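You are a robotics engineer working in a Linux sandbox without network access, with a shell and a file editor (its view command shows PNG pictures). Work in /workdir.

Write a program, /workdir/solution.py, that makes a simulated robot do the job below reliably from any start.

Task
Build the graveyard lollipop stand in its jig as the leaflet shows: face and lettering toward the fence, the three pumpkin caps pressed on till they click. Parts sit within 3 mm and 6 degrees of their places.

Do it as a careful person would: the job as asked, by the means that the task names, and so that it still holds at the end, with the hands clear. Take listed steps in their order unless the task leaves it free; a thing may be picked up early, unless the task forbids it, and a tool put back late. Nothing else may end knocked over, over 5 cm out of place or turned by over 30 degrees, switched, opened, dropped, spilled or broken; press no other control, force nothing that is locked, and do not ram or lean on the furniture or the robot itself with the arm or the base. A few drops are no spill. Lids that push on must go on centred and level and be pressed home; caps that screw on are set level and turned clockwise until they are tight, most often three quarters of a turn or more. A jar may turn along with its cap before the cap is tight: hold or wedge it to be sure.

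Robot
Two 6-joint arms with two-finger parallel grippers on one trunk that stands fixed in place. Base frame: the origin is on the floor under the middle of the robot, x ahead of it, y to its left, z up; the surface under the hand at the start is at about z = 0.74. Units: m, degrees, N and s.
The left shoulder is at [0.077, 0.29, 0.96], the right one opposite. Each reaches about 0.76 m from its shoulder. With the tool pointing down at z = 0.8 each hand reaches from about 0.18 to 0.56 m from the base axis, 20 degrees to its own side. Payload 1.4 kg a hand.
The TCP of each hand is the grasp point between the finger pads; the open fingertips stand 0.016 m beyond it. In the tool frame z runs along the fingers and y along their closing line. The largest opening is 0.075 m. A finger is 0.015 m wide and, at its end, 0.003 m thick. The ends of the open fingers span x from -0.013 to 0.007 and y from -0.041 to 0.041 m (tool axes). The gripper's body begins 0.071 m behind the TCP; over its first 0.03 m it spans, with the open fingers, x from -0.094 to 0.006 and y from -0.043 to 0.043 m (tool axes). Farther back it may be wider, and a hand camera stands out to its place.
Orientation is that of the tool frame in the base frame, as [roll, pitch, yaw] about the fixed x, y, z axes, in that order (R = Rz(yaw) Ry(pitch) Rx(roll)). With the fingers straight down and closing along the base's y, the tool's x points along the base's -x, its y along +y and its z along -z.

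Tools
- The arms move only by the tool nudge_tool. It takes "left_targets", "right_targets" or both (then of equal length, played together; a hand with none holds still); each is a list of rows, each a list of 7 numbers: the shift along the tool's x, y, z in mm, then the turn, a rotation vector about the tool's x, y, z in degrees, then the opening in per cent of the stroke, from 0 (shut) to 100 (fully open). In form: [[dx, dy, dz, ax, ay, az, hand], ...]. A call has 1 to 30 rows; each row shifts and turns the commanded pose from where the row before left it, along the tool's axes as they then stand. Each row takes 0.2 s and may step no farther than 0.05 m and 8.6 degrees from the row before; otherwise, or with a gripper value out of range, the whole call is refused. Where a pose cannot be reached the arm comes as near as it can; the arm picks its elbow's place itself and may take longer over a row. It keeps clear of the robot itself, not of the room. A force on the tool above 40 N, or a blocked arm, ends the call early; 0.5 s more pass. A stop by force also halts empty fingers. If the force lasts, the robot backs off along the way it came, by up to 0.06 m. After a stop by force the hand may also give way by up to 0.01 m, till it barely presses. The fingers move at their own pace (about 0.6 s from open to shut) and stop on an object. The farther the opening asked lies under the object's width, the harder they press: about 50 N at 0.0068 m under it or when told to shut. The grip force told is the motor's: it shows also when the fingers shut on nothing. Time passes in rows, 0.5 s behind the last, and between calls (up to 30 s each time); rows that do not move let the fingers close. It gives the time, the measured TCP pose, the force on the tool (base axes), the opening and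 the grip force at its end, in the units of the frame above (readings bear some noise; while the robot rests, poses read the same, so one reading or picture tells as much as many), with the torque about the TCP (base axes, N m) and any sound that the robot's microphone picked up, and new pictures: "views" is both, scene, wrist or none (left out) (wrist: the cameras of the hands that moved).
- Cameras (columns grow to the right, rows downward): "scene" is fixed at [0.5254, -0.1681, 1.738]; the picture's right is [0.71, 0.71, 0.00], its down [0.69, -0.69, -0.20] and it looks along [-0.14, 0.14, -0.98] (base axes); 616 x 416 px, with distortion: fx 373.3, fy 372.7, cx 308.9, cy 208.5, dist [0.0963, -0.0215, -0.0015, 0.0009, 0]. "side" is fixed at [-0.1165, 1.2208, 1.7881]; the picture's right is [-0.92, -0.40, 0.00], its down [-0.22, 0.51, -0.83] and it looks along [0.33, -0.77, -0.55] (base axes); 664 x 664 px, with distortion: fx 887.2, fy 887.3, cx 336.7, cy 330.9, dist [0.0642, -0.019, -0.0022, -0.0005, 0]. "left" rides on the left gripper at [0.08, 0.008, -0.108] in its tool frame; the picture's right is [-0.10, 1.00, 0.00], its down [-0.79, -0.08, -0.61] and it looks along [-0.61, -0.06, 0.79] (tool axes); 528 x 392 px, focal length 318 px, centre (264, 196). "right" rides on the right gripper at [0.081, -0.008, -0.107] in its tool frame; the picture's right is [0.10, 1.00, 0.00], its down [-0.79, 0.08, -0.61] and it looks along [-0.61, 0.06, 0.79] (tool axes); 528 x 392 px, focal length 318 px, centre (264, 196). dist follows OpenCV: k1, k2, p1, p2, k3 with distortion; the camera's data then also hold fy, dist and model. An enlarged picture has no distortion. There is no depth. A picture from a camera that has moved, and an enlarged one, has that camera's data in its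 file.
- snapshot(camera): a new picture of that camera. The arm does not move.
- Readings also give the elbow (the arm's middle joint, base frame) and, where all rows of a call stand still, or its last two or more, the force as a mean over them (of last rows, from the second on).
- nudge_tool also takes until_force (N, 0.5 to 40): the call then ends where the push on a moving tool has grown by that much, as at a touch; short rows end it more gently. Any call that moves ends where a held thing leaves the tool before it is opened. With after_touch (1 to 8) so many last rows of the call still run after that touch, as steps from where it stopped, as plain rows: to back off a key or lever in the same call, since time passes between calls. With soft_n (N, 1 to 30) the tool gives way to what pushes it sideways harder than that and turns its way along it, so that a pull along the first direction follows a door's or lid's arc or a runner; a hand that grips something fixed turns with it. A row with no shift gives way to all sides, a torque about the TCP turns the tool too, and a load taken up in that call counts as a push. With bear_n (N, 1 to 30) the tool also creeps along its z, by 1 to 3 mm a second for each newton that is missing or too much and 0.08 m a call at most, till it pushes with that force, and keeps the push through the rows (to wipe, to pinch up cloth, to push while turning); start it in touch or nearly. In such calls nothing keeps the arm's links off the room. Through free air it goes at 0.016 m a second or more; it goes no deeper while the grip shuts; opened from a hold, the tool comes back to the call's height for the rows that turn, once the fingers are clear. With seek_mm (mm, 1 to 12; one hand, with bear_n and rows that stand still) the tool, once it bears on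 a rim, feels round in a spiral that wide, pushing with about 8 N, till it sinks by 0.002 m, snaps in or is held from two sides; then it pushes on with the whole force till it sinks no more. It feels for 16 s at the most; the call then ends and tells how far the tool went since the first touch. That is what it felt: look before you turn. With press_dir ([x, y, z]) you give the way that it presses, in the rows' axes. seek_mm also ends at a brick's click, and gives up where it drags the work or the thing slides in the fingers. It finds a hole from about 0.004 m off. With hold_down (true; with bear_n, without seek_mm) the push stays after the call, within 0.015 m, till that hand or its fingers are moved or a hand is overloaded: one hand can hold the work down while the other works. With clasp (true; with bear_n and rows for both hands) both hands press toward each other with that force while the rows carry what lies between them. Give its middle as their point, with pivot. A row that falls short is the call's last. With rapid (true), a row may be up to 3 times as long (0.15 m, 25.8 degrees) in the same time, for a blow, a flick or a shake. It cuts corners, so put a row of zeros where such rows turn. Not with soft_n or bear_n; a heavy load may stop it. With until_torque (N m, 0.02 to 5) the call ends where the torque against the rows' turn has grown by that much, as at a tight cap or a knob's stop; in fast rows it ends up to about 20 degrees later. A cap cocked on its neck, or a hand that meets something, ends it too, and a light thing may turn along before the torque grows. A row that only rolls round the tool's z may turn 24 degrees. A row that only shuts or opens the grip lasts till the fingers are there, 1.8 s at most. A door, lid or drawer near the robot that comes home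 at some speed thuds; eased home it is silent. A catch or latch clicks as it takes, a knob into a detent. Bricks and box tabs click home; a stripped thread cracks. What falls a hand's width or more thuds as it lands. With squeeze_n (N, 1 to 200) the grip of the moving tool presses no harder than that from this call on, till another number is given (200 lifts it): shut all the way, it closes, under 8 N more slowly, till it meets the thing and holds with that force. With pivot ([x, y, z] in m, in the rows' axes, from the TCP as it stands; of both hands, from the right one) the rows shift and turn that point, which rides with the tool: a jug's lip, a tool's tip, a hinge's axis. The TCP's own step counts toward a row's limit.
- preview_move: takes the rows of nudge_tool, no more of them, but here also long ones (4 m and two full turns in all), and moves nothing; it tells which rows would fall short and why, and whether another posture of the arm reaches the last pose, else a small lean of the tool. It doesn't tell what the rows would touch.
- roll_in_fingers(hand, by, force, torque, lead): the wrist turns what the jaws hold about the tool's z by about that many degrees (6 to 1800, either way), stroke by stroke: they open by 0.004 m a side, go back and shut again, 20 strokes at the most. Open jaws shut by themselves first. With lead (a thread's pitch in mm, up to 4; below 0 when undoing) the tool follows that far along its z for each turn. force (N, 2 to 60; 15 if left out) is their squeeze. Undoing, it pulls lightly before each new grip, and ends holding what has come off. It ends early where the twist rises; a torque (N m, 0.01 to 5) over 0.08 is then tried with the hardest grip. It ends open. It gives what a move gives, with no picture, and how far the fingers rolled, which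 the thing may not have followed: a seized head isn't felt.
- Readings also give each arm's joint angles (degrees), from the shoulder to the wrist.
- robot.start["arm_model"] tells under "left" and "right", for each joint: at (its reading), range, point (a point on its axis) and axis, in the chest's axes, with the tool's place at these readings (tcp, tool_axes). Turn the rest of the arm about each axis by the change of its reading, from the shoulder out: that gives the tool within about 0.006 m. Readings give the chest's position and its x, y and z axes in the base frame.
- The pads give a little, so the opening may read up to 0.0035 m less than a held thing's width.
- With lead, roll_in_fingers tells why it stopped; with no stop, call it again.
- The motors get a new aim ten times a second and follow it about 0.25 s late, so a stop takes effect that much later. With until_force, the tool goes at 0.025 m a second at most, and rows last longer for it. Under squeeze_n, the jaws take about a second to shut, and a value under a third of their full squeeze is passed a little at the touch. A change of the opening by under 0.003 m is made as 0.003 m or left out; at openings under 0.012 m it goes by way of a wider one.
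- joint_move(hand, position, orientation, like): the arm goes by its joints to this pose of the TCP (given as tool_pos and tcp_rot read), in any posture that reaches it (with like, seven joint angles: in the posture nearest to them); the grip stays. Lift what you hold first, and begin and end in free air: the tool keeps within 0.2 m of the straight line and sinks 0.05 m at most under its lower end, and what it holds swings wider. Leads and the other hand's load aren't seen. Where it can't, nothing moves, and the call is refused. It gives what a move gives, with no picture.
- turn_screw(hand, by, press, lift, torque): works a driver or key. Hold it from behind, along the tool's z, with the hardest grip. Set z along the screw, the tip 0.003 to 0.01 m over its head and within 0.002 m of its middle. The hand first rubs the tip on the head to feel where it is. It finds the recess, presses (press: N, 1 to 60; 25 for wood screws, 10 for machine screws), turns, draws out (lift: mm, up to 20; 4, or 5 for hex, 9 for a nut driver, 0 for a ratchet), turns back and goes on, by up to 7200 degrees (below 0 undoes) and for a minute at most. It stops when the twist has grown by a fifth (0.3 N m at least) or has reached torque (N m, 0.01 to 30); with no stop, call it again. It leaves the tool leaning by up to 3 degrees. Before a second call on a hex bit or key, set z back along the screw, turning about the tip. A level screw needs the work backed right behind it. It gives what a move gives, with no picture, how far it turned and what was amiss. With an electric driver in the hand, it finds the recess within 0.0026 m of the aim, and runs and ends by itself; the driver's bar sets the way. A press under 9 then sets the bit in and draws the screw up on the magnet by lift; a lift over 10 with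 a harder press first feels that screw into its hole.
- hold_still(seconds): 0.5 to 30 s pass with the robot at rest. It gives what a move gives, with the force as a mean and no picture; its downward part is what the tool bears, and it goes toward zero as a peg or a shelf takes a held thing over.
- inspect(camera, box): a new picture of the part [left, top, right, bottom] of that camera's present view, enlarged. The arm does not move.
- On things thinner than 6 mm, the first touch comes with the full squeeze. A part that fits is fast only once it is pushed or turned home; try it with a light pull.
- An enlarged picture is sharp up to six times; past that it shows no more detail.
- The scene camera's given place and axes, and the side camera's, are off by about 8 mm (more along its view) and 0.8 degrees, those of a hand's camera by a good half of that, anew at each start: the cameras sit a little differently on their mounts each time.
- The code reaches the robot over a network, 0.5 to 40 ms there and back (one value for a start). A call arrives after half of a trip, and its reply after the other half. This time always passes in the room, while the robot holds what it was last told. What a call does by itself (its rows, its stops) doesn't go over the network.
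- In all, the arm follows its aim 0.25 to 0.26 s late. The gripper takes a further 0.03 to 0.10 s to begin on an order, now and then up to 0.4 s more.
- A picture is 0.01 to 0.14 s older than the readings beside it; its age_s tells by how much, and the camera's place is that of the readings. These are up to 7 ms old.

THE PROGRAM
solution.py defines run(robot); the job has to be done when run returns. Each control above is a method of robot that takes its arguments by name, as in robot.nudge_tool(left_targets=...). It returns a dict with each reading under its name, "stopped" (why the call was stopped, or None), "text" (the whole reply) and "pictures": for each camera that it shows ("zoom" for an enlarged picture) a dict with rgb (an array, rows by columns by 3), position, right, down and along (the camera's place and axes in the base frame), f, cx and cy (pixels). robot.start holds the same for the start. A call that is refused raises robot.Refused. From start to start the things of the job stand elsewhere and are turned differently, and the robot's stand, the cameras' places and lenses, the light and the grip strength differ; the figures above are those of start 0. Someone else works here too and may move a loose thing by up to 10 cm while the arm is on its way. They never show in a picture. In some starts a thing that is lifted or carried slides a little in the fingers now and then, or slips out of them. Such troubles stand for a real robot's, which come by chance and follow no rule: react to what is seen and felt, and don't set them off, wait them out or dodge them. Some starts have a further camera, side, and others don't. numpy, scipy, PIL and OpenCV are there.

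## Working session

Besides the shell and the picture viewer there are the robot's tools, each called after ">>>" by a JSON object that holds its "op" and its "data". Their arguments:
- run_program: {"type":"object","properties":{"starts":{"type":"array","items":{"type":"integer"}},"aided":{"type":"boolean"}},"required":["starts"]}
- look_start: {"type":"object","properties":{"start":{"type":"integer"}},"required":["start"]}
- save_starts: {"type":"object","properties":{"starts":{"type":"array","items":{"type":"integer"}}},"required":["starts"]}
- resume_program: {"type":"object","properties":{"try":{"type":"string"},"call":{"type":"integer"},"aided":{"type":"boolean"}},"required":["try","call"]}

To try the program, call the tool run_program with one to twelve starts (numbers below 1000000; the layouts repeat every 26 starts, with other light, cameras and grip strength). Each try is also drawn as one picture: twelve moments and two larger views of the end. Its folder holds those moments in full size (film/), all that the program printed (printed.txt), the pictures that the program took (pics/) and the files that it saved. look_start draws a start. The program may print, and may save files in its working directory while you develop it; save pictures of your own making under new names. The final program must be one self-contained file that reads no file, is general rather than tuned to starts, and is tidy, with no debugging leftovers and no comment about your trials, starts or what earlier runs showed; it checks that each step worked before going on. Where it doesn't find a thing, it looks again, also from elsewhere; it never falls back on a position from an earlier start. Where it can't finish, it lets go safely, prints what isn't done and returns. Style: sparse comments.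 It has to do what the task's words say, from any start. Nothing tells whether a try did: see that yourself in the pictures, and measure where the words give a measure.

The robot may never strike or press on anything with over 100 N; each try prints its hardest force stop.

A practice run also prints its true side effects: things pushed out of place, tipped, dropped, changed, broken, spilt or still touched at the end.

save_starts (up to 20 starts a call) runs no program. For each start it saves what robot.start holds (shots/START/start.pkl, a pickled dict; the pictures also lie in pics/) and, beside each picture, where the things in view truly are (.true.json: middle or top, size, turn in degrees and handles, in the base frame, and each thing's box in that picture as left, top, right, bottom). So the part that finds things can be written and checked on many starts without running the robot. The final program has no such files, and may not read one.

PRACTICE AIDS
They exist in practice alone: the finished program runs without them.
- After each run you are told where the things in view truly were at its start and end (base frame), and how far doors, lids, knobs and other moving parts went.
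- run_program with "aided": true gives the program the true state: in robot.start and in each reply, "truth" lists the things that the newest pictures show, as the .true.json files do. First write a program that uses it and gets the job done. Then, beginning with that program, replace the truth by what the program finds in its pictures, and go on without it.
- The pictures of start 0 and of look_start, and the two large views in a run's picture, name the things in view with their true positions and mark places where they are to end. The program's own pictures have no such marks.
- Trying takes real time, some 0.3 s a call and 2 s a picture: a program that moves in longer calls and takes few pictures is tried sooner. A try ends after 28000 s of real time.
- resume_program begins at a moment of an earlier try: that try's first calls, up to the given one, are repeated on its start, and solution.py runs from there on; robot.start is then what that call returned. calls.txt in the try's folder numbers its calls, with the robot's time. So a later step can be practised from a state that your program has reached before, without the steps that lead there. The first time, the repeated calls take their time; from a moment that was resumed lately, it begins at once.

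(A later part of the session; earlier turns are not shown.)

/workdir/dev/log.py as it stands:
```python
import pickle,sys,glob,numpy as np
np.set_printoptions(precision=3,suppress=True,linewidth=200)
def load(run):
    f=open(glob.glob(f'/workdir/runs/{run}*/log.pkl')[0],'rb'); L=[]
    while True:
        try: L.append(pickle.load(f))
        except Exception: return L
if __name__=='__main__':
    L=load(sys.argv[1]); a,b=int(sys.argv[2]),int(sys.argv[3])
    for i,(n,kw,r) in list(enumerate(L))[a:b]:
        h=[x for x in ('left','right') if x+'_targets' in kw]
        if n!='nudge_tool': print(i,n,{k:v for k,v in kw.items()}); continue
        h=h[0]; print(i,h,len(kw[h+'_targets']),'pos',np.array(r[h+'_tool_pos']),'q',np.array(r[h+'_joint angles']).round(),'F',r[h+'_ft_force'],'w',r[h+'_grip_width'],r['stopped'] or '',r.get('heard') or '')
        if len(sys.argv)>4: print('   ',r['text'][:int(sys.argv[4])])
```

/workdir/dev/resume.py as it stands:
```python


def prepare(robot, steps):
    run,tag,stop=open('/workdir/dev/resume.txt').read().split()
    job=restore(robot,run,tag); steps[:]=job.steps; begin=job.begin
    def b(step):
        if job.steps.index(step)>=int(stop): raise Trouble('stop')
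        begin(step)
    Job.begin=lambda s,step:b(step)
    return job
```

```bash
cd /workdir && grep -n "true_joints\|as_read\|true_stand\|ARM_SPREAD\|\.errors" src/*.py dev/trace.py dev/harness.py dev/resume.py dev/rep.py | grep -v "^src/50_rig" ; cat src/30_vision.py
```

```text
src/55_calibrate.py:44:        A = rig.sensitivity(arm, arm.as_read(each))[0] @ rig.root / noise
# ------------------------------------------------------------------ vision

# Per material: log(r/g), log(b/g), their tolerances, and the range of log brightness.
COLOURS = {
    'green': (-0.39, -0.68, 0.14, 0.25, 3.0, 5.3),
    'bark': (0.31, -0.54, 0.14, 0.22, 2.0, 3.9),
    'white': (0.03, -0.33, 0.11, 0.17, 3.8, 6.0),
    'stone': (0.02, -0.30, 0.10, 0.16, 3.2, 4.9),
    'stick': (-0.02, -0.31, 0.10, 0.15, 4.1, 6.0),
    'wood': (0.15, -0.63, 0.11, 0.18, 3.3, 5.3),
    'pine': (0.09, -0.55, 0.09, 0.14, 3.8, 5.4),
    'paper': (-0.03, -0.30, 0.08, 0.12, 4.1, 6.0),
    'black': (0.05, -0.30, 0.18, 0.20, 0.0, 4.0),
    'orange': (0.61, -1.12, 0.16, 0.30, 3.2, 5.0),
    'yellow': (0.28, -1.70, 0.15, 0.45, 3.2, 5.2),
    'purple': (0.73, 0.35, 0.30, 0.40, 2.6, 4.8),
    'red': (1.30, -0.60, 0.38, 0.32, 2.6, 4.8),
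}
BASE_RGB = np.array([62.0, 97.0, 46.0])


def likeness(logs, material):
    red, blue, red_tol, blue_tol, dark, bright = COLOURS[material]
    r, g, b = logs[..., 0], logs[..., 1], logs[..., 2]
    level = (r + g + b) / 3
    off = (np.maximum(dark - level, 0) + np.maximum(level - bright, 0)) / 0.15
    return np.exp(-0.5 * (((r - g - red) / red_tol) ** 2 + ((b - g - blue) / blue_tol) ** 2 + off ** 2))


def sample(image, uv):
    uv = (uv - 0.5).astype(np.float32)
    return cv2.remap(image, uv[..., 0], uv[..., 1], cv2.INTER_LINEAR, borderMode=cv2.BORDER_REPLICATE)


class Eye:
    """A camera at one moment; all its pictures share the pose and the hands that stood in its way."""

    def __init__(self, guess, balance=1.0, blockers=()):
        self.guess, self.balance, self.blockers = guess, balance, list(blockers)

    @property
    def pose(self):
        return self.guess.pose


class View:
    def __init__(self, picture, eye):
        self.eye, self.f = eye, picture['f']
        self.centre = np.array([picture['cx'], picture['cy']])
        self.size = np.array(picture['rgb'].shape[1::-1])
        self.picture, self.raw = picture, picture['rgb']
        self.rgb = cv2.GaussianBlur((self.raw * eye.balance).astype(np.float32), (0, 0), 0.8)
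        self.logs = np.log(self.rgb + 8)
        self.maps = {}

    def pixels(self, local):
        return self.centre + self.f * local[..., :2] / np.maximum(local[..., 2:], 1e-3)

    def project(self, X):
        return self.pixels(apply(inv(self.eye.pose), X))

    def ground(self, uv, z):
        """Where the rays through these pixels meet the level z."""
        ray = np.concatenate([(uv - self.centre) / self.f, np.ones(np.shape(uv)[:-1] + (1,))], -1)
        ray = ray @ self.eye.pose[:3, :3].T
        return self.eye.pose[:3, 3] + ray * (z - self.eye.pose[2, 3]) / ray[..., 2:]

    def shows(self, uv, margin=3):
        return ((uv > margin) & (uv < self.size - margin)).all(-1)

    def colour(self, material, blur=0):
        if (material, blur) not in self.maps:
            self.maps[material, blur] = (cv2.GaussianBlur(self.colour(material), (0, 0), blur) if blur
                                         else likeness(self.logs, material))
        return self.maps[material, blur]

    def contrast(self, blur):
        """Edge strength in eight directions, widened by blur."""
        if blur not in self.maps:
            if blur:
                width = np.ones((2 * int(blur / 2) + 1,) * 2, np.uint8)
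                layers = [cv2.GaussianBlur(cv2.dilate(m, width), (0, 0), 0.7 * blur) for m in self.contrast(0)]
            else:
                smooth = cv2.GaussianBlur(np.log(self.rgb + 20), (0, 0), 1.0)
                gx, gy = (cv2.Sobel(smooth, cv2.CV_32F, i, 1 - i) / 8 for i in (1, 0))
                xx, xy, yy = (gx * gx).sum(2), (gx * gy).sum(2), (gy * gy).sum(2)
                power = xx + yy + 1e-9
                layers = []
                for a in np.arange(8) * np.pi / 8:
                    share = (xx * np.cos(a) ** 2 + xy * np.sin(2 * a) + yy * np.sin(a) ** 2) / power
                    layers.append((share ** 6 * power / (power + 0.06 ** 2)).astype(np.float32))
            self.maps[blur] = np.array(layers)
        return self.maps[blur]


def hidden(origin, X, blockers):
    """Which of the points X lie behind one of the (shape, pose) blockers."""
    out = np.zeros(len(X), bool)
    length = norm(X - origin, axis=1)
    rays = unit(X - origin)
    for shape, pose in blockers:
        to = apply(pose, shape.middle) - origin
        near = ~out & (norm(np.cross(rays, to), axis=1) < shape.radius) & (norm(to) - shape.radius < length)
        if near.any():
            depth = shape.cast(apply(inv(pose), origin), rays[near] @ pose[:3, :3])[0]
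            out[near] = depth < length[near] - 1.5 * MM
    return out


RIM, FOLD, MARK = range(3)


class Outline:
    """Points along the edges that a shape shows in a view, with normals that point outward."""

    def __init__(self, shape, pose, view, blockers=(), count=350, margin=-3):
        local = inv(view.eye.pose) @ pose
        origin = inv(local)[:3, 3]
        E, marks = shape.edges, shape.marks
        front1, front2 = (((origin - E[:, :3]) * E[:, k:k + 3]).sum(1) > 0 for k in (6, 9))
        E = E[(front1 != front2) | (front1 & ((E[:, 6:9] * E[:, 9:12]).sum(1) < 0.5))]
        marks = marks[(unit(origin - marks[:, :3]) * marks[:, 6:]).sum(1) > 0.15]
        a, b = np.vstack([E[:, :3], marks[:, :3]]), np.vstack([E[:, 3:6], marks[:, 3:6]])
        away = np.vstack([E[:, 6:9] + E[:, 9:12], np.cross(marks[:, 3:6] - marks[:, :3], marks[:, 6:])])
        piece = np.r_[E[:, 12], np.full(len(marks), -1)].astype(int)

        ua, ub = view.pixels(apply(local, a)), view.pixels(apply(local, b))
        length = np.minimum(norm(ub - ua, axis=1), 3000)
        ends = np.cumsum(length)
        spots = np.arange(1.0, ends[-1], 2.0)
        k = np.searchsorted(ends, spots)
        X = b[k] + (a[k] - b[k]) * ((ends[k] - spots) / length[k])[:, None]
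        Y = apply(local, X)
        keep = np.flatnonzero(view.shows(view.pixels(Y), -margin) & (Y[:, 2] > 0.03))
        stride = max(1, len(keep) // (2 * count))
        keep, self.spacing = keep[::stride], 2.0 * stride
        k, X, Y = k[keep], X[keep], Y[keep]
        side = unit(np.cross(X - origin, b[k] - a[k]))
        side *= np.where((side * away[k]).sum(1) < 0, -1, 1)[:, None]
        pixel = Y[:, 2:] / view.f

        mark = piece[k] < 0
        inner, inner_piece, inner_normal = shape.cast(origin, X - 0.02 * MM * side - origin)
        outer, outer_piece, outer_normal = shape.cast(origin, X + 0.3 * pixel * side - origin)
        seen = np.isfinite(inner) & ((inner_piece == piece[k]) | (inner > 1 - 0.5 * MM / Y[:, 2]))
        material = shape.materials[np.where(mark, inner_piece, piece[k])]
        rim = ~np.isfinite(outer) | (shape.materials[outer_piece] != material)
        fold = (inner_normal * outer_normal).sum(1) < 0.6
        keep = np.flatnonzero(seen & (mark | rim | fold))
        keep = keep[~hidden(view.eye.pose[:3, 3], apply(pose, X[keep]), [*blockers, *view.eye.blockers])]
        self.X, self.material = X[keep], material[keep]
        self.kind = np.where(mark, MARK, np.where(rim, RIM, FOLD))[keep]
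        self.uv = view.pixels(Y[keep])
        self.sharpness = 1 / pixel[keep, 0]
        self.normal = unit((side[keep] @ local[:3, :3].T)[:, :2])
        self.view = view

    def __len__(self):
        return len(self.X)

    def score(self, poses, blur):
        """How well the picture agrees with the outline at each pose, summed over its points."""
        view = self.view
        pick = np.arange(0, len(self), max(1, len(self) // 100))
        local = (inv(view.eye.pose) @ poses).astype(np.float32)
        uv = view.pixels(self.X[pick].astype(np.float32) @ local[:, :3, :3].transpose(0, 2, 1) + local[:, None, :3, 3])
        shown = view.shows(uv, 1)
        n = self.normal[pick]
        turn = np.round(np.arctan2(n[:, 1], n[:, 0]) * 8 / np.pi).astype(int) % 8
        ij = np.clip(uv, 0, view.size - 1).astype(int)
        total = view.contrast(blur)[turn, ij[..., 1], ij[..., 0]]
        inward = -n * np.where(self.kind[pick] == MARK, -1, 1)[:, None] * (1.5 + blur)
        for material in set(self.material[pick]):
            of = self.material[pick] == material
            colour = view.colour(material, 0.6 * blur)
            total[:, of] += 0.7 * sample(colour, uv[:, of] + inward[of])
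            total[:, of] -= 0.5 * sample(colour, uv[:, of] - inward[of]) * (self.kind[pick][of] != FOLD)
        return np.average(np.where(shown, total, 0.35), 1, np.where(self.kind[pick] == FOLD, 0.5, 1)) * len(self)

    def match(self, reach):
        """Offset along each normal to the likeliest edge within reach (pixels), and its strength."""
        view, gap = self.view, 8
        steps = np.arange(-2 * np.ceil(reach) - gap, 2 * np.ceil(reach) + gap + 1) / 2
        uv = self.uv[:, None] + steps[:, None] * self.normal[:, None]
        rgb = sample(view.rgb, uv)
        mid, inside, outside = slice(gap, -gap), slice(gap - 5, -gap - 5), slice(gap + 5, 5 - gap)
        rise = rgb[:, gap + 2:2 - gap] - rgb[:, gap - 2:-gap - 2]
        slope = norm(rise, axis=2)
        level = norm(rise / (rgb[:, mid] + 20), axis=2)
        strength = level ** 2 / (level ** 2 + 0.13 ** 2)
        for material in set(self.material):
            of = self.material == material
            like = likeness(np.log(rgb[of] + 8), material)
            kind = self.kind[of, None]
            dark = np.where(rise[of, :, 1] > 0, 1.0, 0.6 if material == 'black' else 0.0)
            strength[of] *= np.where(kind == MARK, dark * (0.25 + 0.75 * like[:, outside]),
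                                     np.where(kind == RIM, (0.4 + 0.6 * like[:, inside]) * (1 - 0.4 * like[:, outside]),
                                              0.6 * (0.3 + 0.7 * np.minimum(like[:, inside], like[:, outside]))))
        peak = np.zeros(slope.shape, bool)
        peak[:, 1:-1] = (slope[:, 1:-1] >= slope[:, :-2]) & (slope[:, 1:-1] > slope[:, 2:])
        strength *= peak & view.shows(uv[:, mid], 2) & (np.abs(steps[mid]) <= reach)
        j = np.clip((strength * np.exp(-(steps[mid] / reach) ** 2)).argmax(1), 1, slope.shape[1] - 2)
        i = np.arange(len(j))
        bend = np.minimum(slope[i, j - 1] - 2 * slope[i, j] + slope[i, j + 1], -1e-6)
        return steps[mid][j] + np.clip(0.25 * (slope[i, j - 1] - slope[i, j + 1]) / bend, -0.5, 0.5), strength[i, j]

    def jacobian(self, pose):
        """Change of each point's place along its normal with a small motion of the shape."""
        X = apply(pose, self.X)
        eye = self.view.eye.pose
        Y = apply(inv(eye), X)
        g = np.c_[self.normal, -(self.normal * Y[:, :2]).sum(1) / Y[:, 2]] * self.view.f / Y[:, 2:] @ eye[:3, :3].T
        return np.c_[g, np.cross(X, g)]


def search(shape, guess, views, blockers=(), particles=1500):
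    """Coarse match by annealed sampling; returns the best z of the guess."""
    outlines = [Outline(shape, guess.pose, view, blockers, 150, 60) for view in views]
    outlines = [o for o in outlines if len(o) > 5]
    if not outlines:
        return np.zeros(6)
    J = np.vstack([o.jacobian(guess.pose) for o in outlines]) @ guess.gain()
    seen = J.T @ J / len(J)
    blurs = [b for b in (12, 6, 3) if b < 0.8 * np.sqrt(np.trace(seen))] + [1.5]
    count = sum(map(len, outlines))
    z = 1.3 * RNG.standard_normal((particles, 6))
    z[0] = 0
    for blur in np.repeat(blurs, 3):
        poses = guess.at(z)
        score = sum(o.score(poses, blur) for o in outlines) / count - 0.004 * (z * z).sum(1)
        best = z[np.argsort(-score)[:particles // 40]]
        jitter = np.linalg.cholesky(np.linalg.inv(seen / (0.5 * blur) ** 2 + 6 * np.eye(6)))
        steps = RNG.standard_normal((20 * len(best), 6)) @ jitter.T * RNG.uniform(0.3, 1.2, (20 * len(best), 1))
        z = np.vstack([best, np.repeat(best, 20, 0) + steps])
    return z[0]


class Fit:
    """Pose of a shape from picture edges.

    The poses of the eyes give way as far as they are uncertain, and each may see the shape a little swollen or shrunk.
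    """

    def __init__(self, shape, guess, views, blockers=(), start=None):
        eyes = list(dict.fromkeys(view.eye for view in views))
        z = np.zeros((1 + len(eyes), 7))
        z[0, :6] = search(shape, guess, views, blockers) if start is None else start
        cov = np.eye(z.size)
        self.support, self.points, self.weakest = 0.0, 0, 0.0
        for reach in (7.0, 6.0, 5.0, 3.5, 2.5, 2.0):
            found = []
            for view in views:
                k = 1 + eyes.index(view.eye)
                pose = view.eye.pose @ inv(view.eye.guess.at(z[k, :6])) @ guess.at(z[0, :6])
                outline = Outline(shape, pose, view, blockers)
                if len(outline):
                    J, rough = outline.jacobian(pose), shape.rough * outline.sharpness
                    A = np.zeros((len(J), *z.shape))
                    A[:, 0, :6], A[:, k, :6], A[:, k, 6] = J @ guess.gain(), -J @ view.eye.guess.gain(), rough
                    offset, strength = outline.match(reach + rough.mean())
                    alike = np.maximum(0.006 * outline.sharpness / outline.spacing, 1)
                    found.append((A.reshape(len(J), -1), offset - rough * z[k, 6], strength, rough, alike,
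                                  np.where(outline.kind == FOLD, 0, k)))
            if not found:
                self.support, self.points, self.weakest = 0.0, 0, 0.0
                break
            A, offset, strength, rough, alike, seer = map(np.concatenate, zip(*found))
            step = np.zeros(z.size)
            for scale in np.geomspace(reach / 2, max(0.6, reach / 5), 6):
                weight = strength / (1 + (offset - A @ step) ** 2 / (scale ** 2 + rough ** 2)) ** 2
                weight /= (1 + scale) ** 2 + alike * rough ** 2
                cov = np.linalg.inv(A.T @ (A * weight[:, None]) + np.eye(z.size))
                step = cov @ (A.T @ (weight * offset) - z.ravel())
            z += step.reshape(z.shape)
            agree = (np.abs(offset - A @ step) < np.hypot(1.3, rough)) * np.minimum(strength / 0.3, 1)
            agreeing, points = np.bincount(seer, agree, len(z))[1:], np.bincount(seer, None, len(z))[1:]
            self.points = int(points.sum())
            self.support = agreeing.sum() / max(self.points, 1)
            self.weakest = ((agreeing + 30 * self.support) / (points + 30)).min()
        z = z[:, :6]
        self.z = z[0]
        self.eyes = {eye: eye.guess.at(moved) for eye, moved in zip(eyes, z[1:])}
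        self.guess = guess.narrowed(z[0], cov[:6, :6])
        self.pose = self.guess.pose
        self.seen = shape, views, blockers

    def seen_by(self, view):
        """The pose as it appears to the view's eye."""
        return view.eye.pose @ inv(self.eyes[view.eye]) @ self.pose

    def merit(self):
        """The support, weighted by how well edges and colours agree."""
        shape, views, blockers = self.seen
        outlines = [Outline(shape, self.seen_by(view), view, blockers) for view in views]
        total = sum(o.score(self.seen_by(o.view)[None], 1.5)[0] for o in outlines if len(o))
        return self.support * total / (sum(map(len, outlines)) + 10)


def sight(eye, shape, pose, views, blockers=(), least=0.55):
    """Corrects the eye's pose by a shape of known pose. Returns the fit, or None if it is poor."""
    prior = eye.guess
    stand_in = Guess(pose, about=prior.about)
    stand_in.root = prior.root
    eye.guess = Guess(prior.pose)
    fit = Fit(shape, stand_in, views, blockers)
    if fit.support < least or fit.points < 30:
        eye.guess = prior
        return None
    eye.guess = Guess(pose @ inv(fit.pose) @ prior.pose, about=prior.about)
    eye.guess.root = fit.guess.root
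    return fit
```

```bash
cd /workdir && cat src/80_job.py
```

```text
# ---------------------------------------------------------------- handling

SQUEEZE = 40
LETTERING = {'round': (26, 50), 'pointed': (26, 50), 'cross': (43, 55), 'ghost': (55, 81)}


def surround(part, pad=0.012):
    return apply(part.pose, box_points(part.shape.low - pad, part.shape.high + pad))


def skin_of(part):
    return apply(part.pose, SKINS[part.kind][::4])


def faces_back(part, views, blockers):
    """Whether the views show the part's lettering, or its blank side, the other way round than its pose has it."""
    y, z = np.meshgrid(np.arange(-15, 15, 0.5), np.arange(*LETTERING[part.kind], 0.5))
    most, wrong = 900 if part.racked else 400, False
    for view in views:
        origin = view.eye.pose[:3, 3]
        side = np.sign(apply(inv(part.pose), origin)[0])
        X = apply(part.pose, np.stack([4.5 * side + 0 * y, y, z], -1) * MM)
        uv = view.project(X)
        area = cv2.contourArea(uv[[0, 0, -1, -1], [0, -1, -1, 0]].astype(np.float32))
        covered = hidden(origin, X[::4, ::4].reshape(-1, 3), [*blockers, *view.eye.blockers]).mean()
        if area > most and view.shows(uv).all() and covered < 0.05:
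            strokes = cv2.morphologyEx(sample(view.logs, uv).mean(2), cv2.MORPH_BLACKHAT, np.ones((17, 17), np.uint8))
            darkness = np.percentile(strokes, 92)
            most, wrong = area, darkness < 0.16 if side < 0 else darkness > 0.25
            print('      strokes', part.kind, side, round(area), np.percentile(strokes, 92))  # dev
    return wrong


class Hands:
    """Looking at parts, and taking, passing, setting down and inserting them."""

    def __init__(self, rig, survey):
        self.rig, self.survey = rig, survey

    # Seeing

    def views_of(self, arm, X):
        """The hand camera's picture, and an enlarged one of the points X."""
        view = self.rig.look(arm)
        close = self.rig.enlarge(arm.hand, view, X)
        return [view, close] if close else [view]

    def base_views(self, arm, X):
        """Views whose camera pose is corrected by what they show of the base."""
        rig, views = self.rig, self.views_of(arm, X)
        sight(views[0].eye, rig.base.shape, rig.base.pose, views, rig.blockers(rig.base))
        return views

    def vantage(self, arm, X, distances, unlike=(), but=(), elevation=45, keep_off=()):
        """A posture whose camera sees the points X well, from another side than the directions unlike."""
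        rig, other, middle = self.rig, self.rig.other(arm), X.mean(0)
        q = np.vstack([rig.vantages(arm, middle, span, count, (-25, 75))
                       for span, count in ((distances, 2500), ((distances[1], 0.5), 800))])
        lenses = (arm.forward(q) @ arm.lens)[:, :3, 3]
        rays = unit(lenses - middle)
        cost = (arm.strain(q) + ((angle(rays, UP) - 90 + elevation) / 30) ** 2 + 7 * norm(lenses - middle, axis=1)
                + 0.7 * norm((q - arm.q) * LEVER, axis=1))
        for ray in unlike:
            cost += 3 * (rays @ unit(ray)) ** 4
        free = []
        for batch in np.array_split(np.argsort(cost), len(q) // 200 + 1):
            batch = batch[rig.clearance(arm, q[batch], WIDE, apart=0.015) > 0.015]
            for posture in keep_off:
                batch = batch[gap_to_spheres(*arm.spheres(q[batch], WIDE), *other.spheres(posture)) > 0.02]
            free += list(batch)
            if len(free) > 100:
                break
        if not free:
            raise Trouble('no place to look from')
        spheres = arm_at(other, keep_off[0] if len(keep_off) else other.q, other.width)
        blockers = rig.blockers(*but)
        return q[min(free[:150], key=lambda k: cost[k] + 6 * (shaded(lenses[k], X, spheres, RADII)
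                                                             | hidden(lenses[k], X, blockers)).mean())]

    def watch(self, arm, *where, **how):
        self.rig.set_opening(arm, WIDE)
        self.rig.move(arm, self.vantage(arm, *where, **how))

    def nearer_arm(self, point):
        return min(self.rig.arms, key=lambda arm: norm(point - mount(arm.hand)))

    def fit(self, part, guess, views, least=0.5):
        """Sets a resting part's pose from the views if they show it."""
        fit = Fit(part.shape, guess, views, self.rig.blockers(part))
        if fit.support < least or fit.points < 25:
            return None
        part.put(fit.pose)
        return fit

    def expect(self, part, guess, views, least=0.5):
        if not self.fit(part, guess, views, least):
            part.lost = True
            raise Trouble(f'the {part.kind} is not where it was')

    def resting(self, part, mm, turn):
        return Guess(part.pose, (mm, mm, 2.0), (2, 2, turn), frame(None, apply(part.pose, part.shape.middle)))

    def seated(self, part):
        return Guess(part.pose, (1, 1, 1), (3, 3, 1.5), part.pose)

    def examine(self, part, in_place=False):
        """Looks at a resting part from two sides and settles how it lies. Returns the views."""
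        rig, kind, skin = self.rig, part.kind, skin_of(part)
        arm, at = self.nearer_arm(skin.mean(0)), apply(part.pose, anchor(kind))
        views, rays, poses, blockers = [], [], [part.pose], rig.blockers(part)
        for elevation in (58, 40):
            self.watch(arm, skin, (0.2, 0.3), rays, [part], elevation)
            views += self.views_of(arm, surround(part, 0.02))
            rays.append(views[-1].eye.pose[:3, 3] - skin.mean(0))
        if not (part.racked or in_place):
            x, y = grid(*[np.arange(-0.02, 0.0201, 0.002)] * 2)
            supports = self.survey.supports()
            spots = at + np.c_[x, y, 0 * x]
            spots[:, 2] = part.pose[2, 3] if kind == 'rail' and not part.handled else ground_level(spots, supports)
            found = likely_poses(part, views[0], spots, blockers, LOOKS[kind][2], count=4)
            poses += [draped(kind, pose, supports) for pose in found]
        fit = best_fit(part, poses, views, blockers, (4, 4, 2), (4, 4, 4))
        if not fit:
            part.lost = True
            self.survey.phantoms.append((kind, at))
            raise Trouble(f'the {kind} is not where it seemed to be')
        part.put(fit.pose)
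        if kind in LETTERING and faces_back(part, views, blockers):
            part.put(part.pose @ rz(180))
        return views

    def find_held(self, arm, views):
        """Measures how the part sits in the fingers, where it may have slid."""
        self.check_hold(arm)
        part, pose, best = arm.held, arm.held.pose, None
        for mm, degrees, particles in ((1.5, 2.5, 1500), (5, 8, 1500), (10, 20, 3000), (12, 45, 8000)):
            guess = Guess(pose, (mm, 1.5, mm), (2 + degrees / 4, degrees, 2 + degrees / 4), arm.pose)
            blockers = self.rig.blockers(part)
            fit = Fit(part.shape, guess, views, blockers, search(part.shape, guess, views, blockers, particles))
            if fit.points >= 25 and fit.support > (best.support + 0.04 if best else 0.45):
                best = fit
            if best and best.support > 0.76 - degrees / 100:
                break
        if not best:
            raise Trouble(f'the {part.kind} is not to be made out in the hand')
        part.pose, arm.grip = best.pose, inv(arm.pose) @ best.pose

    def check_hold(self, arm):
        if arm.width < max(min(0.4 * arm.span, arm.span - 0.0035), 0.0008):
            part, arm.held = arm.held, None
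            part.lost = True
            raise Trouble(f'the {part.kind} has slipped out')

    # Taking and letting go

    def pick(self, part, grip, views, lift=LIFT):
        """Takes a part that has been examined in the views."""
        close = self.stand_off(part, grip)
        self.expect(part, self.resting(part, 3, 2), close, 0.4)
        self.expect(part, self.resting(part, 2, 2), views + close)
        self.take(part, grip)
        if lift:
            self.rig.line(grip.arm, shift(z=lift) @ grip.arm.pose, 0.005)
            self.check_hold(grip.arm)

    def stand_off(self, part, grip):
        """Brings the hand before its grip and returns its views, which set the frame for closing in."""
        rig, arm = self.rig, grip.arm
        q = arm.inverse(part.pose @ grip.pose @ shift(z=-APPROACH))
        if not np.isfinite(q).all():
            raise Trouble(f'the {part.kind} is out of reach')
        roomy = rig.clearance(arm, q[None], WIDE, apart=0 if rig.other(arm).held else -1)[0] > 0.008
        rig.set_opening(arm, WIDE if roomy else grip.width + grip.play)
        rig.move(arm, q)
        views = self.views_of(arm, surround(part, 0.006))
        views[0].eye.guess = Guess(views[0].eye.pose)
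        return views

    def take(self, part, grip):
        rig, arm, tool = self.rig, grip.arm, part.pose @ grip.pose
        rig.set_opening(arm, grip.width + grip.play)
        rig.settle(arm, tool @ shift(z=-APPROACH), 3 * MM, 1)
        rig.settle(arm, tool @ shift(z=-0.02), 1.0 * MM, 2)
        rig.settle(arm, tool, 0.8 * MM, 2, fade=1.2)
        off = twist(inv(tool) @ arm.pose) * (1, 0, 1, 0, 1, 0)
        rig.set_opening(arm, 0, squeeze_n=SQUEEZE)
        rig.wait()
        self.trace('shut', off[:3], arm.pose, tool, arm)
        askew = grip.settled is not grip.pose
        if not max(grip.width - 0.0045, 0.001) < arm.width < grip.width + (0.009 if askew else 0.003):
            self.let_go(arm, grip.width + grip.play)
            raise Trouble(f'no proper hold of the {part.kind}')
        giver = rig.other(arm)
        arm.held, arm.grip, arm.span = part, inv(grip.settled @ motion(off)), grip.width
        part.racked, part.handled = False, True
        if giver.held:
            giver.held = None
            self.let_go(giver, giver.span + RELEASE_PLAY)
        part.put(arm.pose @ arm.grip)

    def let_go(self, arm, opening, loaded=True):
        """Takes the load off the fingers, opens them and draws back along them."""
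        rig = self.rig
        if loaded:
            rig.line(arm, arm.pose)
        tool, arm.held = arm.pose, None
        rig.set_opening(arm, opening + 0.002)
        rig.settle(arm, tool, 1.5 * MM, 1, fade=1.0)
        rig.line(arm, tool @ shift(z=-APPROACH), 0.006)

    def show(self, arm, pose):
        """Holds the part before the other hand's camera and measures the grip. Returns the views."""
        part, watcher = arm.held, self.rig.other(arm)
        self.rig.move(arm, arm.inverse(pose))
        self.check_hold(arm)
        skin = skin_of(part)
        self.watch(watcher, skin, (0.18, 0.26), [(arm.pose @ arm.lens)[:3, 3] - skin.mean(0)], [part], 35)
        views = self.views_of(arm, surround(part)) + self.views_of(watcher, surround(part))
        self.find_held(arm, views)
        return views

    def present(self, arm, planner):
        """Shows the part in an easy pose that is near the hand's own."""
        poses = planner.easy[arm]
        poses = poses[np.argsort(norm(twist(inv(arm.pose) @ poses) * (3, 3, 3, 1, 1, 1), axis=1))[:40]]
        room = self.rig.clearance(arm, arm.inverse(poses), apart=-1)
        self.show(arm, poses[np.minimum(room, 0.02).argmax()])

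    def hand_over(self, grip, pose):
        """Passes the part into the grip, unless it has slid too far for that. Returns the arm that holds it."""
        giver = self.rig.other(grip.arm)
        part, before = giver.held, giver.grip
        views = self.show(giver, pose)
        if hands_gap(giver.hold(), grip) < 0 or norm(twist(inv(before) @ giver.grip)[3:]) > 8 * DEG:
            return giver
        before = giver.grip
        close = self.stand_off(part, grip)
        self.find_held(giver, close)
        if norm(twist(inv(before) @ giver.grip) * (1, 1, 1, 0.04, 0.04, 0.04)) > 0.006:
            return giver
        self.find_held(giver, views + close)
        self.take(part, grip)
        return grip.arm

    def set_down(self, arm, planner):
        """Puts the held part on a free piece of the bench."""
        rig, part = self.rig, arm.held
        pose = planner.resting_place(arm)
        if pose is None:
            raise Trouble(f'nowhere to put the {part.kind} down')
        tool = pose @ inv(arm.grip)
        rig.move(arm, arm.inverse(shift(z=LIFT) @ tool))
        self.check_hold(arm)
        rig.settle(arm, shift(z=0.004) @ tool)
        rig.line(arm, shift(z=-0.003) @ tool, 0.0015, fade=0.6)
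        self.trace('down', 0, part.pose, pose, arm)
        self.let_go(arm, arm.span + RELEASE_PLAY)
        part.put(shift(z=TABLE_Z - apply(pose, np.vstack(part.shape.corners))[:, 2].min()) @ pose)

    # Inserting

    def mouth(self, step, goal):
        """Points round the spot where the part enters."""
        shape = SHAPES[step.kind]
        half = np.array([0.008, 0.112 if step.kind == 'rail' else min(shape.high[1], 0.016)])
        z = step.rise + shape.low[2]
        return apply(goal, box_points((*-half, z + 0.001), (*half, z + 0.02)))

    def stereo(self, step, X):
        """Both hands' views of the points X, tied to the base and to the parts that the step builds on."""
        views = [view for arm in self.rig.arms for view in self.base_views(arm, X)]
        for under in step.on:
            fit = self.fit(under.part, self.seated(under.part), views)
            if fit and len(step.on) == 1:
                for eye, pose in fit.eyes.items():
                    eye.guess = Guess(pose, 0.3, 0.03)
        return views

    def attend(self, arm, step, goal):
        """Sets the other hand to watch the spot where the held part enters, out of this arm's way."""
        tools = goal @ shift(z=np.array([step.rise + HOVER, step.rise / 2, 0])) @ inv(arm.grip)
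        keep_off = arm.inverse(np.concatenate([tools, tools[-1:] @ shift(z=-APPROACH)]))
        if np.isnan(keep_off[:3]).any():
            raise Trouble(f'the place of the {step.kind} is out of reach')
        X, skin = self.mouth(step, goal), SKINS[step.kind]
        foot = apply(goal @ shift(z=step.rise + HOVER), skin[skin[:, 2] < skin[:, 2].min() + 0.016][::3])
        if step.kind in STICK_HOLES:
            foot = np.vstack([foot, apply(goal, skin[skin[:, 2] > anchor(step.kind)[2]][::6])])
        unlike = (tools[0] @ arm.lens)[:3, 3] - X.mean(0)
        self.watch(self.rig.other(arm), np.vstack([X, foot]), (0.18, 0.32), [unlike], [arm.held], 40,
                   keep_off[np.isfinite(keep_off).all(1)])

    def insert(self, arm, step, turn):
        """Lines the held part up over its place and lowers it; tells whether it went home."""
        rig, part = self.rig, arm.held

        def goal():
            return step.goal(rig.base.pose) @ turn

        def tool(height):
            return goal() @ shift(z=height) @ inv(arm.grip)

        q = arm.inverse(np.array([tool(step.rise + height) for height in (0.016, 0.008)]))
        if np.isnan(q).any(1).all():
            raise Trouble(f'the place of the {part.kind} is out of reach')
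        rig.move(arm, q[np.isnan(q).any(1).argmin()])
        self.check_hold(arm)
        self.attend(arm, step, goal())
        X = self.mouth(step, goal())
        tip = np.array([0, 0, part.shape.low[2]])
        for radius in (1.5, 2.5, 3.5, 4.5):
            for _ in range(5):
                before = arm.grip
                self.find_held(arm, self.stereo(step, X))
                slid = norm(twist(inv(before) @ arm.grip) * (1, 1, 1, 0.04, 0.04, 0.04)) > 0.003
                if slid and np.isinf(held_costs(arm, goal()[None], rig.loose(), step.rise + HOVER)[0]):
                    return False
                off = apply(inv(goal()) @ part.pose, tip) - tip
                self.trace('hover', off, part.pose, goal(), arm)
                if norm(off[:2]) < 1.4 * MM and off[2] < step.rise + 2 * HOVER:
                    break
                rig.settle(arm, tool(step.rise + HOVER), 0.4 * MM)
            if self.lower(arm, step, goal(), radius * MM):
                return True
            rig.line(arm, tool(step.rise + HOVER), 0.004)
            rig.settle(arm, tool(step.rise + HOVER))
        raise Trouble(f'the {part.kind} does not go in')

    def trace(self, *what):
        pass

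    def lower(self, arm, step, goal, radius):
        """Lowers the held part along the goal's axis, circling where it catches; tells whether it is down."""
        rig, part = self.rig, arm.held

        def height():
            return (inv(goal) @ part.pose)[2, 3]

        def tool(level):
            return goal @ shift(z=level) @ inv(arm.grip)

        catches = 0
        rig.clicked = False
        while catches < 3:
            before = height()
            level = max(before - 0.009, -0.005)
            rig.line(arm, tool(level), 0.0015, fade=0.4)
            self.trace('lower', level, part.pose, goal, arm)
            if height() < (0.005 if step.kind == 'cap' else 0.0015):
                break
            if height() > before - 0.002:
                caught = height()
                self.circle(arm, tool(caught), radius, 0.007 + 0.003 * catches)
                self.trace('circle', caught, part.pose, goal, arm)
                catches += 1 if height() < caught - 0.002 else 2
        if step.kind == 'cap' and height() < step.rise - 0.002:
            self.press_home(arm, step)
            return True
        if height() > 0.004:
            return False
        self.push(arm, 4)
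        self.trace('pushed', 0, part.pose, goal, arm)
        return height() < 0.003

    def circle(self, arm, tool, radius, sink):
        """A spiral out and back about the tool pose, under a downward push that is spent after sinking so far."""
        t = np.linspace(0, 1, 56)
        r, a = radius * np.interp(t, (0, 0.8, 1), (0.2, 1, 0)), t * 14 * np.pi
        path = arm.inverse(shift(r * np.cos(a), r * np.sin(a)) @ tool)
        if np.isnan(path).any():
            raise Trouble('out of reach')
        lean = arm.lean(-UP, apply(arm.held.pose, (0, 0, arm.held.shape.low[2])))
        lean *= sink / (arm.pose[2, 3] - arm.forward(arm.q + lean)[2, 3])
        self.rig.follow(arm, path + lean * np.interp(t, (0, 0.05, 0.9, 1), (0.3, 1, 1, 0.3))[:, None], 1.0, 0.4)

    def push(self, arm, force):
        """Pushes the held part straight down and eases off again."""
        q = arm.q
        lean = arm.lean(-force * UP, arm.held.pose[:3, 3])
        rows = int(force / 3) + 2
        with contextlib.suppress(Trouble):
            self.rig.follow(arm, q + lean * np.linspace(0, 1, rows + 1)[1:, None], 0.7, 0.4)
        self.trace('push', force, arm.pose, arm.pose, arm)
        self.rig.follow(arm, np.linspace(arm.commanded, q, rows // 2 + 2)[1:], 0.7, 0.8)

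    def press_home(self, arm, step):
        for force in (10, 17, 23, 29, 34):
            if not self.rig.clicked:
                self.push(arm, force)
        step.clicked |= self.rig.clicked

    def plumb(self, arm, step):
        """Stands a lollipop upright in its hole, where it has play, and eases the grip."""
        rig, part, ball = self.rig, arm.held, anchor(step.kind)
        for _ in range(4):
            self.find_held(arm, self.stereo(step, surround(part, 0.004)))
            top = apply(part.pose, ball)
            off = (top - apply(step.goal(rig.base.pose), ball)) * (1, 1, 0)
            self.trace('plumb', off, part.pose, step.goal(rig.base.pose), arm)
            if norm(off) < 0.6 * MM:
                break
            rig.line(arm, shift(*(top - off)) @ swing(part.pose[:3, 2], UP) @ shift(*-top) @ arm.pose, 0.001)
        rig.line(arm, arm.pose)
        rig.send(arm, np.array([arm.aim] * 4), squeeze_n=3)
```

```bash
cd /workdir && cat src/90_run.py src/60_bench.py
```

```text
# --------------------------------------------------------------------- job

class Job(Hands):
    """Works through the leaflet, checking each step and taking it up again where it fails."""

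    def __init__(self, rig, survey, steps):
        super().__init__(rig, survey)
        self.steps = steps
        self.spurned = []

    def holder(self):
        return next((arm for arm in self.rig.arms if arm.held), None)

    def unused(self):
        return [part for part in self.survey.parts if not any(step.done and step.part is part for step in self.steps)]

    def refresh(self):
        """Clears the view and checks where the loose parts are."""
        for arm in self.rig.arms:
            self.rig.park(arm)
        self.survey.update(self.survey.view(), self.unused())

    def seek(self, part):
        """Goes over the bench with the hand cameras for a part that the scene camera does not show."""
        spots = self.survey.spots((-0.29, 0.2), (-0.33, 0.35), 0.15)
        for spot in sorted(spots, key=lambda spot: spot[0] if part.pose is None else norm(spot - part.pose[:3, 3])):
            arm = self.nearer_arm(spot)
            with contextlib.suppress(Trouble):
                self.watch(arm, spot + box_points((-0.06, -0.06, 0), (0.06, 0.06, 0.02)), (0.26, 0.34), elevation=65)
                self.survey.find(part, self.rig.look(arm))
            if not part.lost:
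                return
        self.survey.phantoms.clear()
        raise Trouble(f'the {part.kind} is nowhere to be seen')

    def recover(self):
        """Frees the hands after a mishap; a part that is still held stays in its hand."""
        rig = self.rig
        rig.wait()
        for arm in rig.arms:
            with contextlib.suppress(Trouble):
                if arm.held:
                    self.check_hold(arm)
            with contextlib.suppress(Trouble):
                if arm.held and arm.held.kind == 'cap' and rig.clicked:
                    self.let_go(arm, arm.span + RELEASE_PLAY)
                elif not arm.held and not arm.opening:
                    self.let_go(arm, arm.width + RELEASE_PLAY)
                elif arm.stopped:
                    rig.line(arm, shift(z=0.025) @ arm.pose if arm.held else arm.pose @ shift(z=-0.03))
            arm.stopped = False

    def attempt(self, task, step, tries):
        """Repeats a task until it reports success; tells whether it did."""
        self.spurned = []
        for _ in range(tries):
            try:
                if task(step):
                    return True
            except MISHAPS as trouble:
                print(f'{step.kind}: {trouble}')
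                if not isinstance(trouble, Trouble): print('Traceback', _tb.format_exc()[-500:])  # dev
                self.recover()
        return False

    # Bringing parts within easy reach

    def rough_grip(self, part):
        cost, grip = easiest_grip(self.rig, part, self.rig.loose(part))
        grip = (cost > 2.4 or self.spurned) and stretched_grip(self.rig, part) or np.isfinite(cost) and grip
        if not grip:
            raise Trouble(f'no way to take the {part.kind}')
        return grip

    def shut_in(self, part):
        """Whether the parts that come before this one would leave no good way to take it."""
        base = self.rig.base.pose
        if part.lost or apply(inv(base) @ part.pose, part.shape.middle)[0] < 0:
            return False
        last = max(k for k, step in enumerate(self.steps) if step.kind == part.kind)
        built = [Thing(step.kind, base @ step.at) for step in self.steps[:last] if not step.done]
        return easiest_grip(self.rig, part, self.rig.loose(part) + built)[0] > 2.8

    def bring_forward(self, step):
        """Moves a part of the step's kind, if one would be shut in, to the front of the bench."""
        arm = self.holder()
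        if not arm:
            self.refresh()
            parts = [part for part in self.unused() if part.kind == step.kind]
            for part in parts:
                if part.lost and part.handled:
                    self.seek(part)
            part = next(filter(self.shut_in, parts), None)
            if not part:
                return True
            views = self.examine(part)
            grip = self.rough_grip(part)
            self.spurned.append(grip)
            self.pick(part, grip, views)
            self.spurned, arm = [], grip.arm
        planner = Planner(self.rig, arm.held, step)
        self.present(arm, planner)
        self.set_down(arm, planner)
        return False

    # Building

    def offset(self, step):
        """How far the part's middle is from its place, and by how many degrees it is turned."""
        part, place, turns = step.part, self.rig.base.pose @ step.at, PINCHES[step.kind][1]
        turned = (angle(part.pose[:3, 2], UP) if turns is ROUND
                  else norm(twist(inv(place @ rz(turns)) @ part.pose)[:, 3:], axis=1).min() / DEG)
        return norm(apply(part.pose, part.shape.middle) - apply(place, part.shape.middle)), turned

    def sits(self, step):
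        distance, turned = self.offset(step)
        self.trace('result', distance, step.part.pose, self.rig.base.pose @ step.at, self.rig.arms[0])
        leaning = step.kind in STICK_HOLES and (step.reseats > 2 or step.done)
        return distance < (4.6 if leaning else 2.7) * MM and turned < 5.8 and (step.kind != 'cap' or step.clicked)

    def check(self, step):
        part = step.part
        self.expect(part, self.seated(part), self.stereo(step, surround(part, 0.006)))
        return self.sits(step)

    def choose(self, step):
        """Gives the step the handiest part of its kind."""
        parts = [part for part in self.unused() if part.kind == step.kind]
        found = [part for part in parts if not part.lost]
        if len(found) > 1:
            found.sort(key=lambda part: Planner(self.rig, part, step).pick()[0])
        step.part = (found or parts)[0]

    def may_relay(self, step):
        return step.kind not in RACK_PLACES and step.relays < 2

    def fetch(self, step, views):
        """Takes the step's part from the bench."""
        part = step.part
        planner = Planner(self.rig, part, step)
        cost, grip = planner.pick(spurned=self.spurned)
        rough = not grip or cost > 6.5 and self.may_relay(step)
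        grip = self.rough_grip(part) if rough else grip
        self.spurned.append(grip)
        self.pick(part, grip, views)
        self.spurned = []
        if rough:
            self.present(grip.arm, planner)

    def reseat(self, step, views):
        """Grips a part that is nearly in its place and presses it down; if that did not help before, draws it out."""
        rig, part = self.rig, step.part
        draw = step.reseats % 2 == 1 and not step.clicked and self.offset(step)[0] > 4.6 * MM
        step.reseats += 1
        lift = step.rise + 2 * HOVER if draw else 0.0
        grip = Planner(rig, part, step).pick(lift, self.spurned, passing=False)[1]
        if not grip:
            raise Trouble(f'no way to get at the {part.kind}')
        self.spurned.append(grip)
        self.pick(part, grip, views, lift)
        if not draw:
            goals = step.goal(rig.base.pose) @ rz(PINCHES[step.kind][1])
            goal = goals[norm(twist(inv(goals) @ part.pose), axis=1).argmin()]
            self.attend(grip.arm, step, goal)
            self.lower(grip.arm, step, goal, 1.5 * MM)
            self.release(grip.arm, step)

    def release(self, arm, step):
        if step.kind in STICK_HOLES:
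            self.plumb(arm, step)
        self.let_go(arm, arm.span + RELEASE_PLAY, step.kind not in STICK_HOLES)
        self.rig.clicked = False

    def place(self, arm, step):
        """Puts the held part in, passing it between the hands as far as needed; or sets it down for a new grip."""
        for _ in range(8):
            planner = Planner(self.rig, step.part, step)
            cost, turn = planner.direct(arm)
            way = planner.onward(arm.hold(), cost)
            if (way[0] if way else cost) > (5.2 if self.may_relay(step) else 50):
                break
            if way:
                arm = self.hand_over(*way[1:])
            elif self.insert(arm, step, turn):
                self.release(arm, step)
                return True
        step.relays += 1
        self.set_down(arm, planner)
        return False

    def build(self, step):
        """One go at a step; tells whether its part now sits in place."""
        if not self.holder():
            self.refresh()
            if not step.part:
                self.choose(step)
            if step.part.lost:
                self.seek(step.part)
            views = self.examine(step.part, self.offset(step)[0] < 0.008)
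            if self.sits(step):
                return True
            distance, turned = self.offset(step)
            if distance < step.rise + HOVER and turned < 15:
                self.reseat(step, views)
                if not self.holder():
                    return self.check(step)
            else:
                self.fetch(step, views)
        return self.place(self.holder(), step) and self.check(step)

    def review(self):
        """Looks the finished parts over again; returns the steps whose parts no longer sit in place."""
        rig, steps = self.rig, [step for step in self.steps if step.done]
        X = np.vstack([skin_of(step.part)[::3] for step in steps])
        views, rays = {}, []
        for arm in rig.arms:
            self.watch(arm, X, (0.27, 0.34), rays, [step.part for step in steps], 50)
            rays.append((arm.pose @ arm.lens)[:3, 3] - X.mean(0))
        for arm in rig.arms:
            views[arm] = self.base_views(arm, X)[0]
        amiss = []
        for step in steps:
            part = step.part
            close = [rig.enlarge(arm.hand, view, surround(part, 0.008)) or view for arm, view in views.items()]
            if not (self.fit(part, self.seated(part), close) and self.sits(step)):
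                amiss.append(step)
        return amiss

    def confirm(self, step):
        self.examine(step.part, True)
        return self.sits(step)

    def work(self):
        for step in {step.kind: step for step in self.steps if step.kind in STRETCHES}.values():
            if any(self.shut_in(part) for part in self.unused() if part.kind == step.kind):
                self.attempt(self.bring_forward, step, 10)
                self.empty_hands()
        for step in [step for step in self.steps if not step.done]:
            self.begin(step)
            step.done = self.attempt(self.build, step, 14)
            if not step.done:
                return
        for step in self.review():
            step.done = self.attempt(self.confirm, step, 1)
            if not step.done and not any(step in later.on for later in self.steps):
                step.done = self.attempt(self.build, step, 5)
                self.empty_hands()

    def begin(self, step):
        pass

    def empty_hands(self):
        """Puts down whatever is still held."""
        for _ in range(3):
            if self.holder():
                self.recover()
            arm = self.holder()
            if arm:
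                step = next(step for step in self.steps if step.kind == arm.held.kind)
                with contextlib.suppress(*MISHAPS):
                    self.set_down(arm, Planner(self.rig, arm.held, step))


def prepare(robot, steps):
    """Finds the base, calibrates the arms against it and surveys the bench."""
    rig = Rig(robot)
    unseen = [zone(np.eye(4), (170, 1000), (-700, 700), (700, 890))]
    rig.things += unseen
    for posture in (PARKED, RAISED, PARKED):
        for arm in rig.arms:
            rig.move(arm, posture)
        picture = straightened(robot.snapshot(camera='scene')['pictures']['scene'])
        found = find_base(picture)
        if found:
            break
    else:
        raise Trouble('the base is not to be seen')
    base, balance = found
    rig.things.remove(unseen[0])
    rig.first_base, rig.base = base, Thing('base', base)
    unseen = [zone(base, (130, 500), (-400, 700), (0, 400)), zone(base, (-500, 500), (-500, -400), (0, 900)),
              zone(base, (-330, 500), (-500, 700), (-30, 45)), zone(base, (-250, 150), (-500, -140), (-30, 130))]
    rig.things += [rig.base, *unseen]
    for arm in rig.arms:
        calibrate(rig, arm)
        rig.park(arm)
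    rig.things = [thing for thing in rig.things if thing not in unseen] + surroundings(rig.base.pose)
    camera = rig.base.pose @ inv(base) @ camera_pose(picture)
    job = Job(rig, Survey(rig, [Thing(step.kind) for step in steps], camera, balance), steps)
    job.refresh()
    return job


def run(robot):
    steps = leaflet_steps()
    try:
        job = prepare(robot, steps)
        try:
            job.work()
        finally:
            job.empty_hands()
            for arm in job.rig.arms:
                if not arm.held:
                    job.rig.park(arm)
    except MISHAPS as trouble:
        print(trouble)
    left = [step.kind for step in steps if not step.done]
    print('Not done: ' + ', '.join(left) if left else 'The stand is built.')
# ------------------------------------------------------------------- bench

STICK_DEPTH = 20
RACK_PLACES = {kind: shift(*np.array(place) * MM) for kind, place in {
    'round': (-103.5, -40, 0), 'pointed': (-103.5, 40, 0), 'cross': (-34.5, -40, 0), 'ghost': (-34.5, 40, 0),
    'pegged': (34.5, 0, 0), 'forked': (102.5, 0, -13.5)}.items()}


class Step:
    """A part's place on the base, how far above it the way in begins, and the steps whose parts it goes onto."""

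    def __init__(self, kind, place, z, rise, on=(), turn=0):
        self.kind, self.rise, self.on = kind, rise * MM, on
        self.at = shift(place[0] * MM, place[1] * MM, z * MM) @ rz(turn)
        self.part = None
        self.done = self.clicked = False
        self.relays = self.reseats = 0

    def goal(self, base):
        if len(self.on) == 1:
            return self.on[0].part.pose @ inv(self.on[0].at) @ self.at
        if self.on:
            tops = apply(inv(base), [apply(step.part.pose, (0, 0, step.part.shape.high[2])) for step in self.on])
            along = tops[-1] - tops[0]
            return base @ shift(*tops.mean(0)[:2], self.at[2, 3]) @ rz(-np.arctan2(along[0], along[1]) / DEG)
        return base @ self.at


def leaflet_steps():
    pegged = Step('pegged', SLOTS['pegged'], 0, 15)
    posts = [Step('post', place, 0, 14) for place in POST_HOLES]
    return ([pegged, Step('forked', SLOTS['pegged'], 0, 128, [pegged], 90)]
            + [Step(kind, place, -STICK_DEPTH, STICK_DEPTH) for kind, place in STICK_HOLES.items()]
            + [Step(kind, SLOTS[kind], 0, 15) for kind in ('ghost', 'round', 'pointed', 'cross')]
            + posts + [Step('rail', POST_HOLES[1], 22, 20, posts)]
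            + [Step('cap', place, 31, 11, [post]) for place, post in zip(POST_HOLES, posts)])


def surroundings(base):
    """The jig, the wall and the neighbouring bench space."""
    return [zone(base, (-84, 84), (-104, 104), (-30, -10)), zone(base, (-50, 50), (-144, 144), (-30, -10)),
            zone(base, (-500, 500), (-520, -420), (-30, 900)),
            zone(base, (-160, 400), (372, 800), (-30, 50)), zone(base, (150, 500), (395, 800), (-30, 320))]
```

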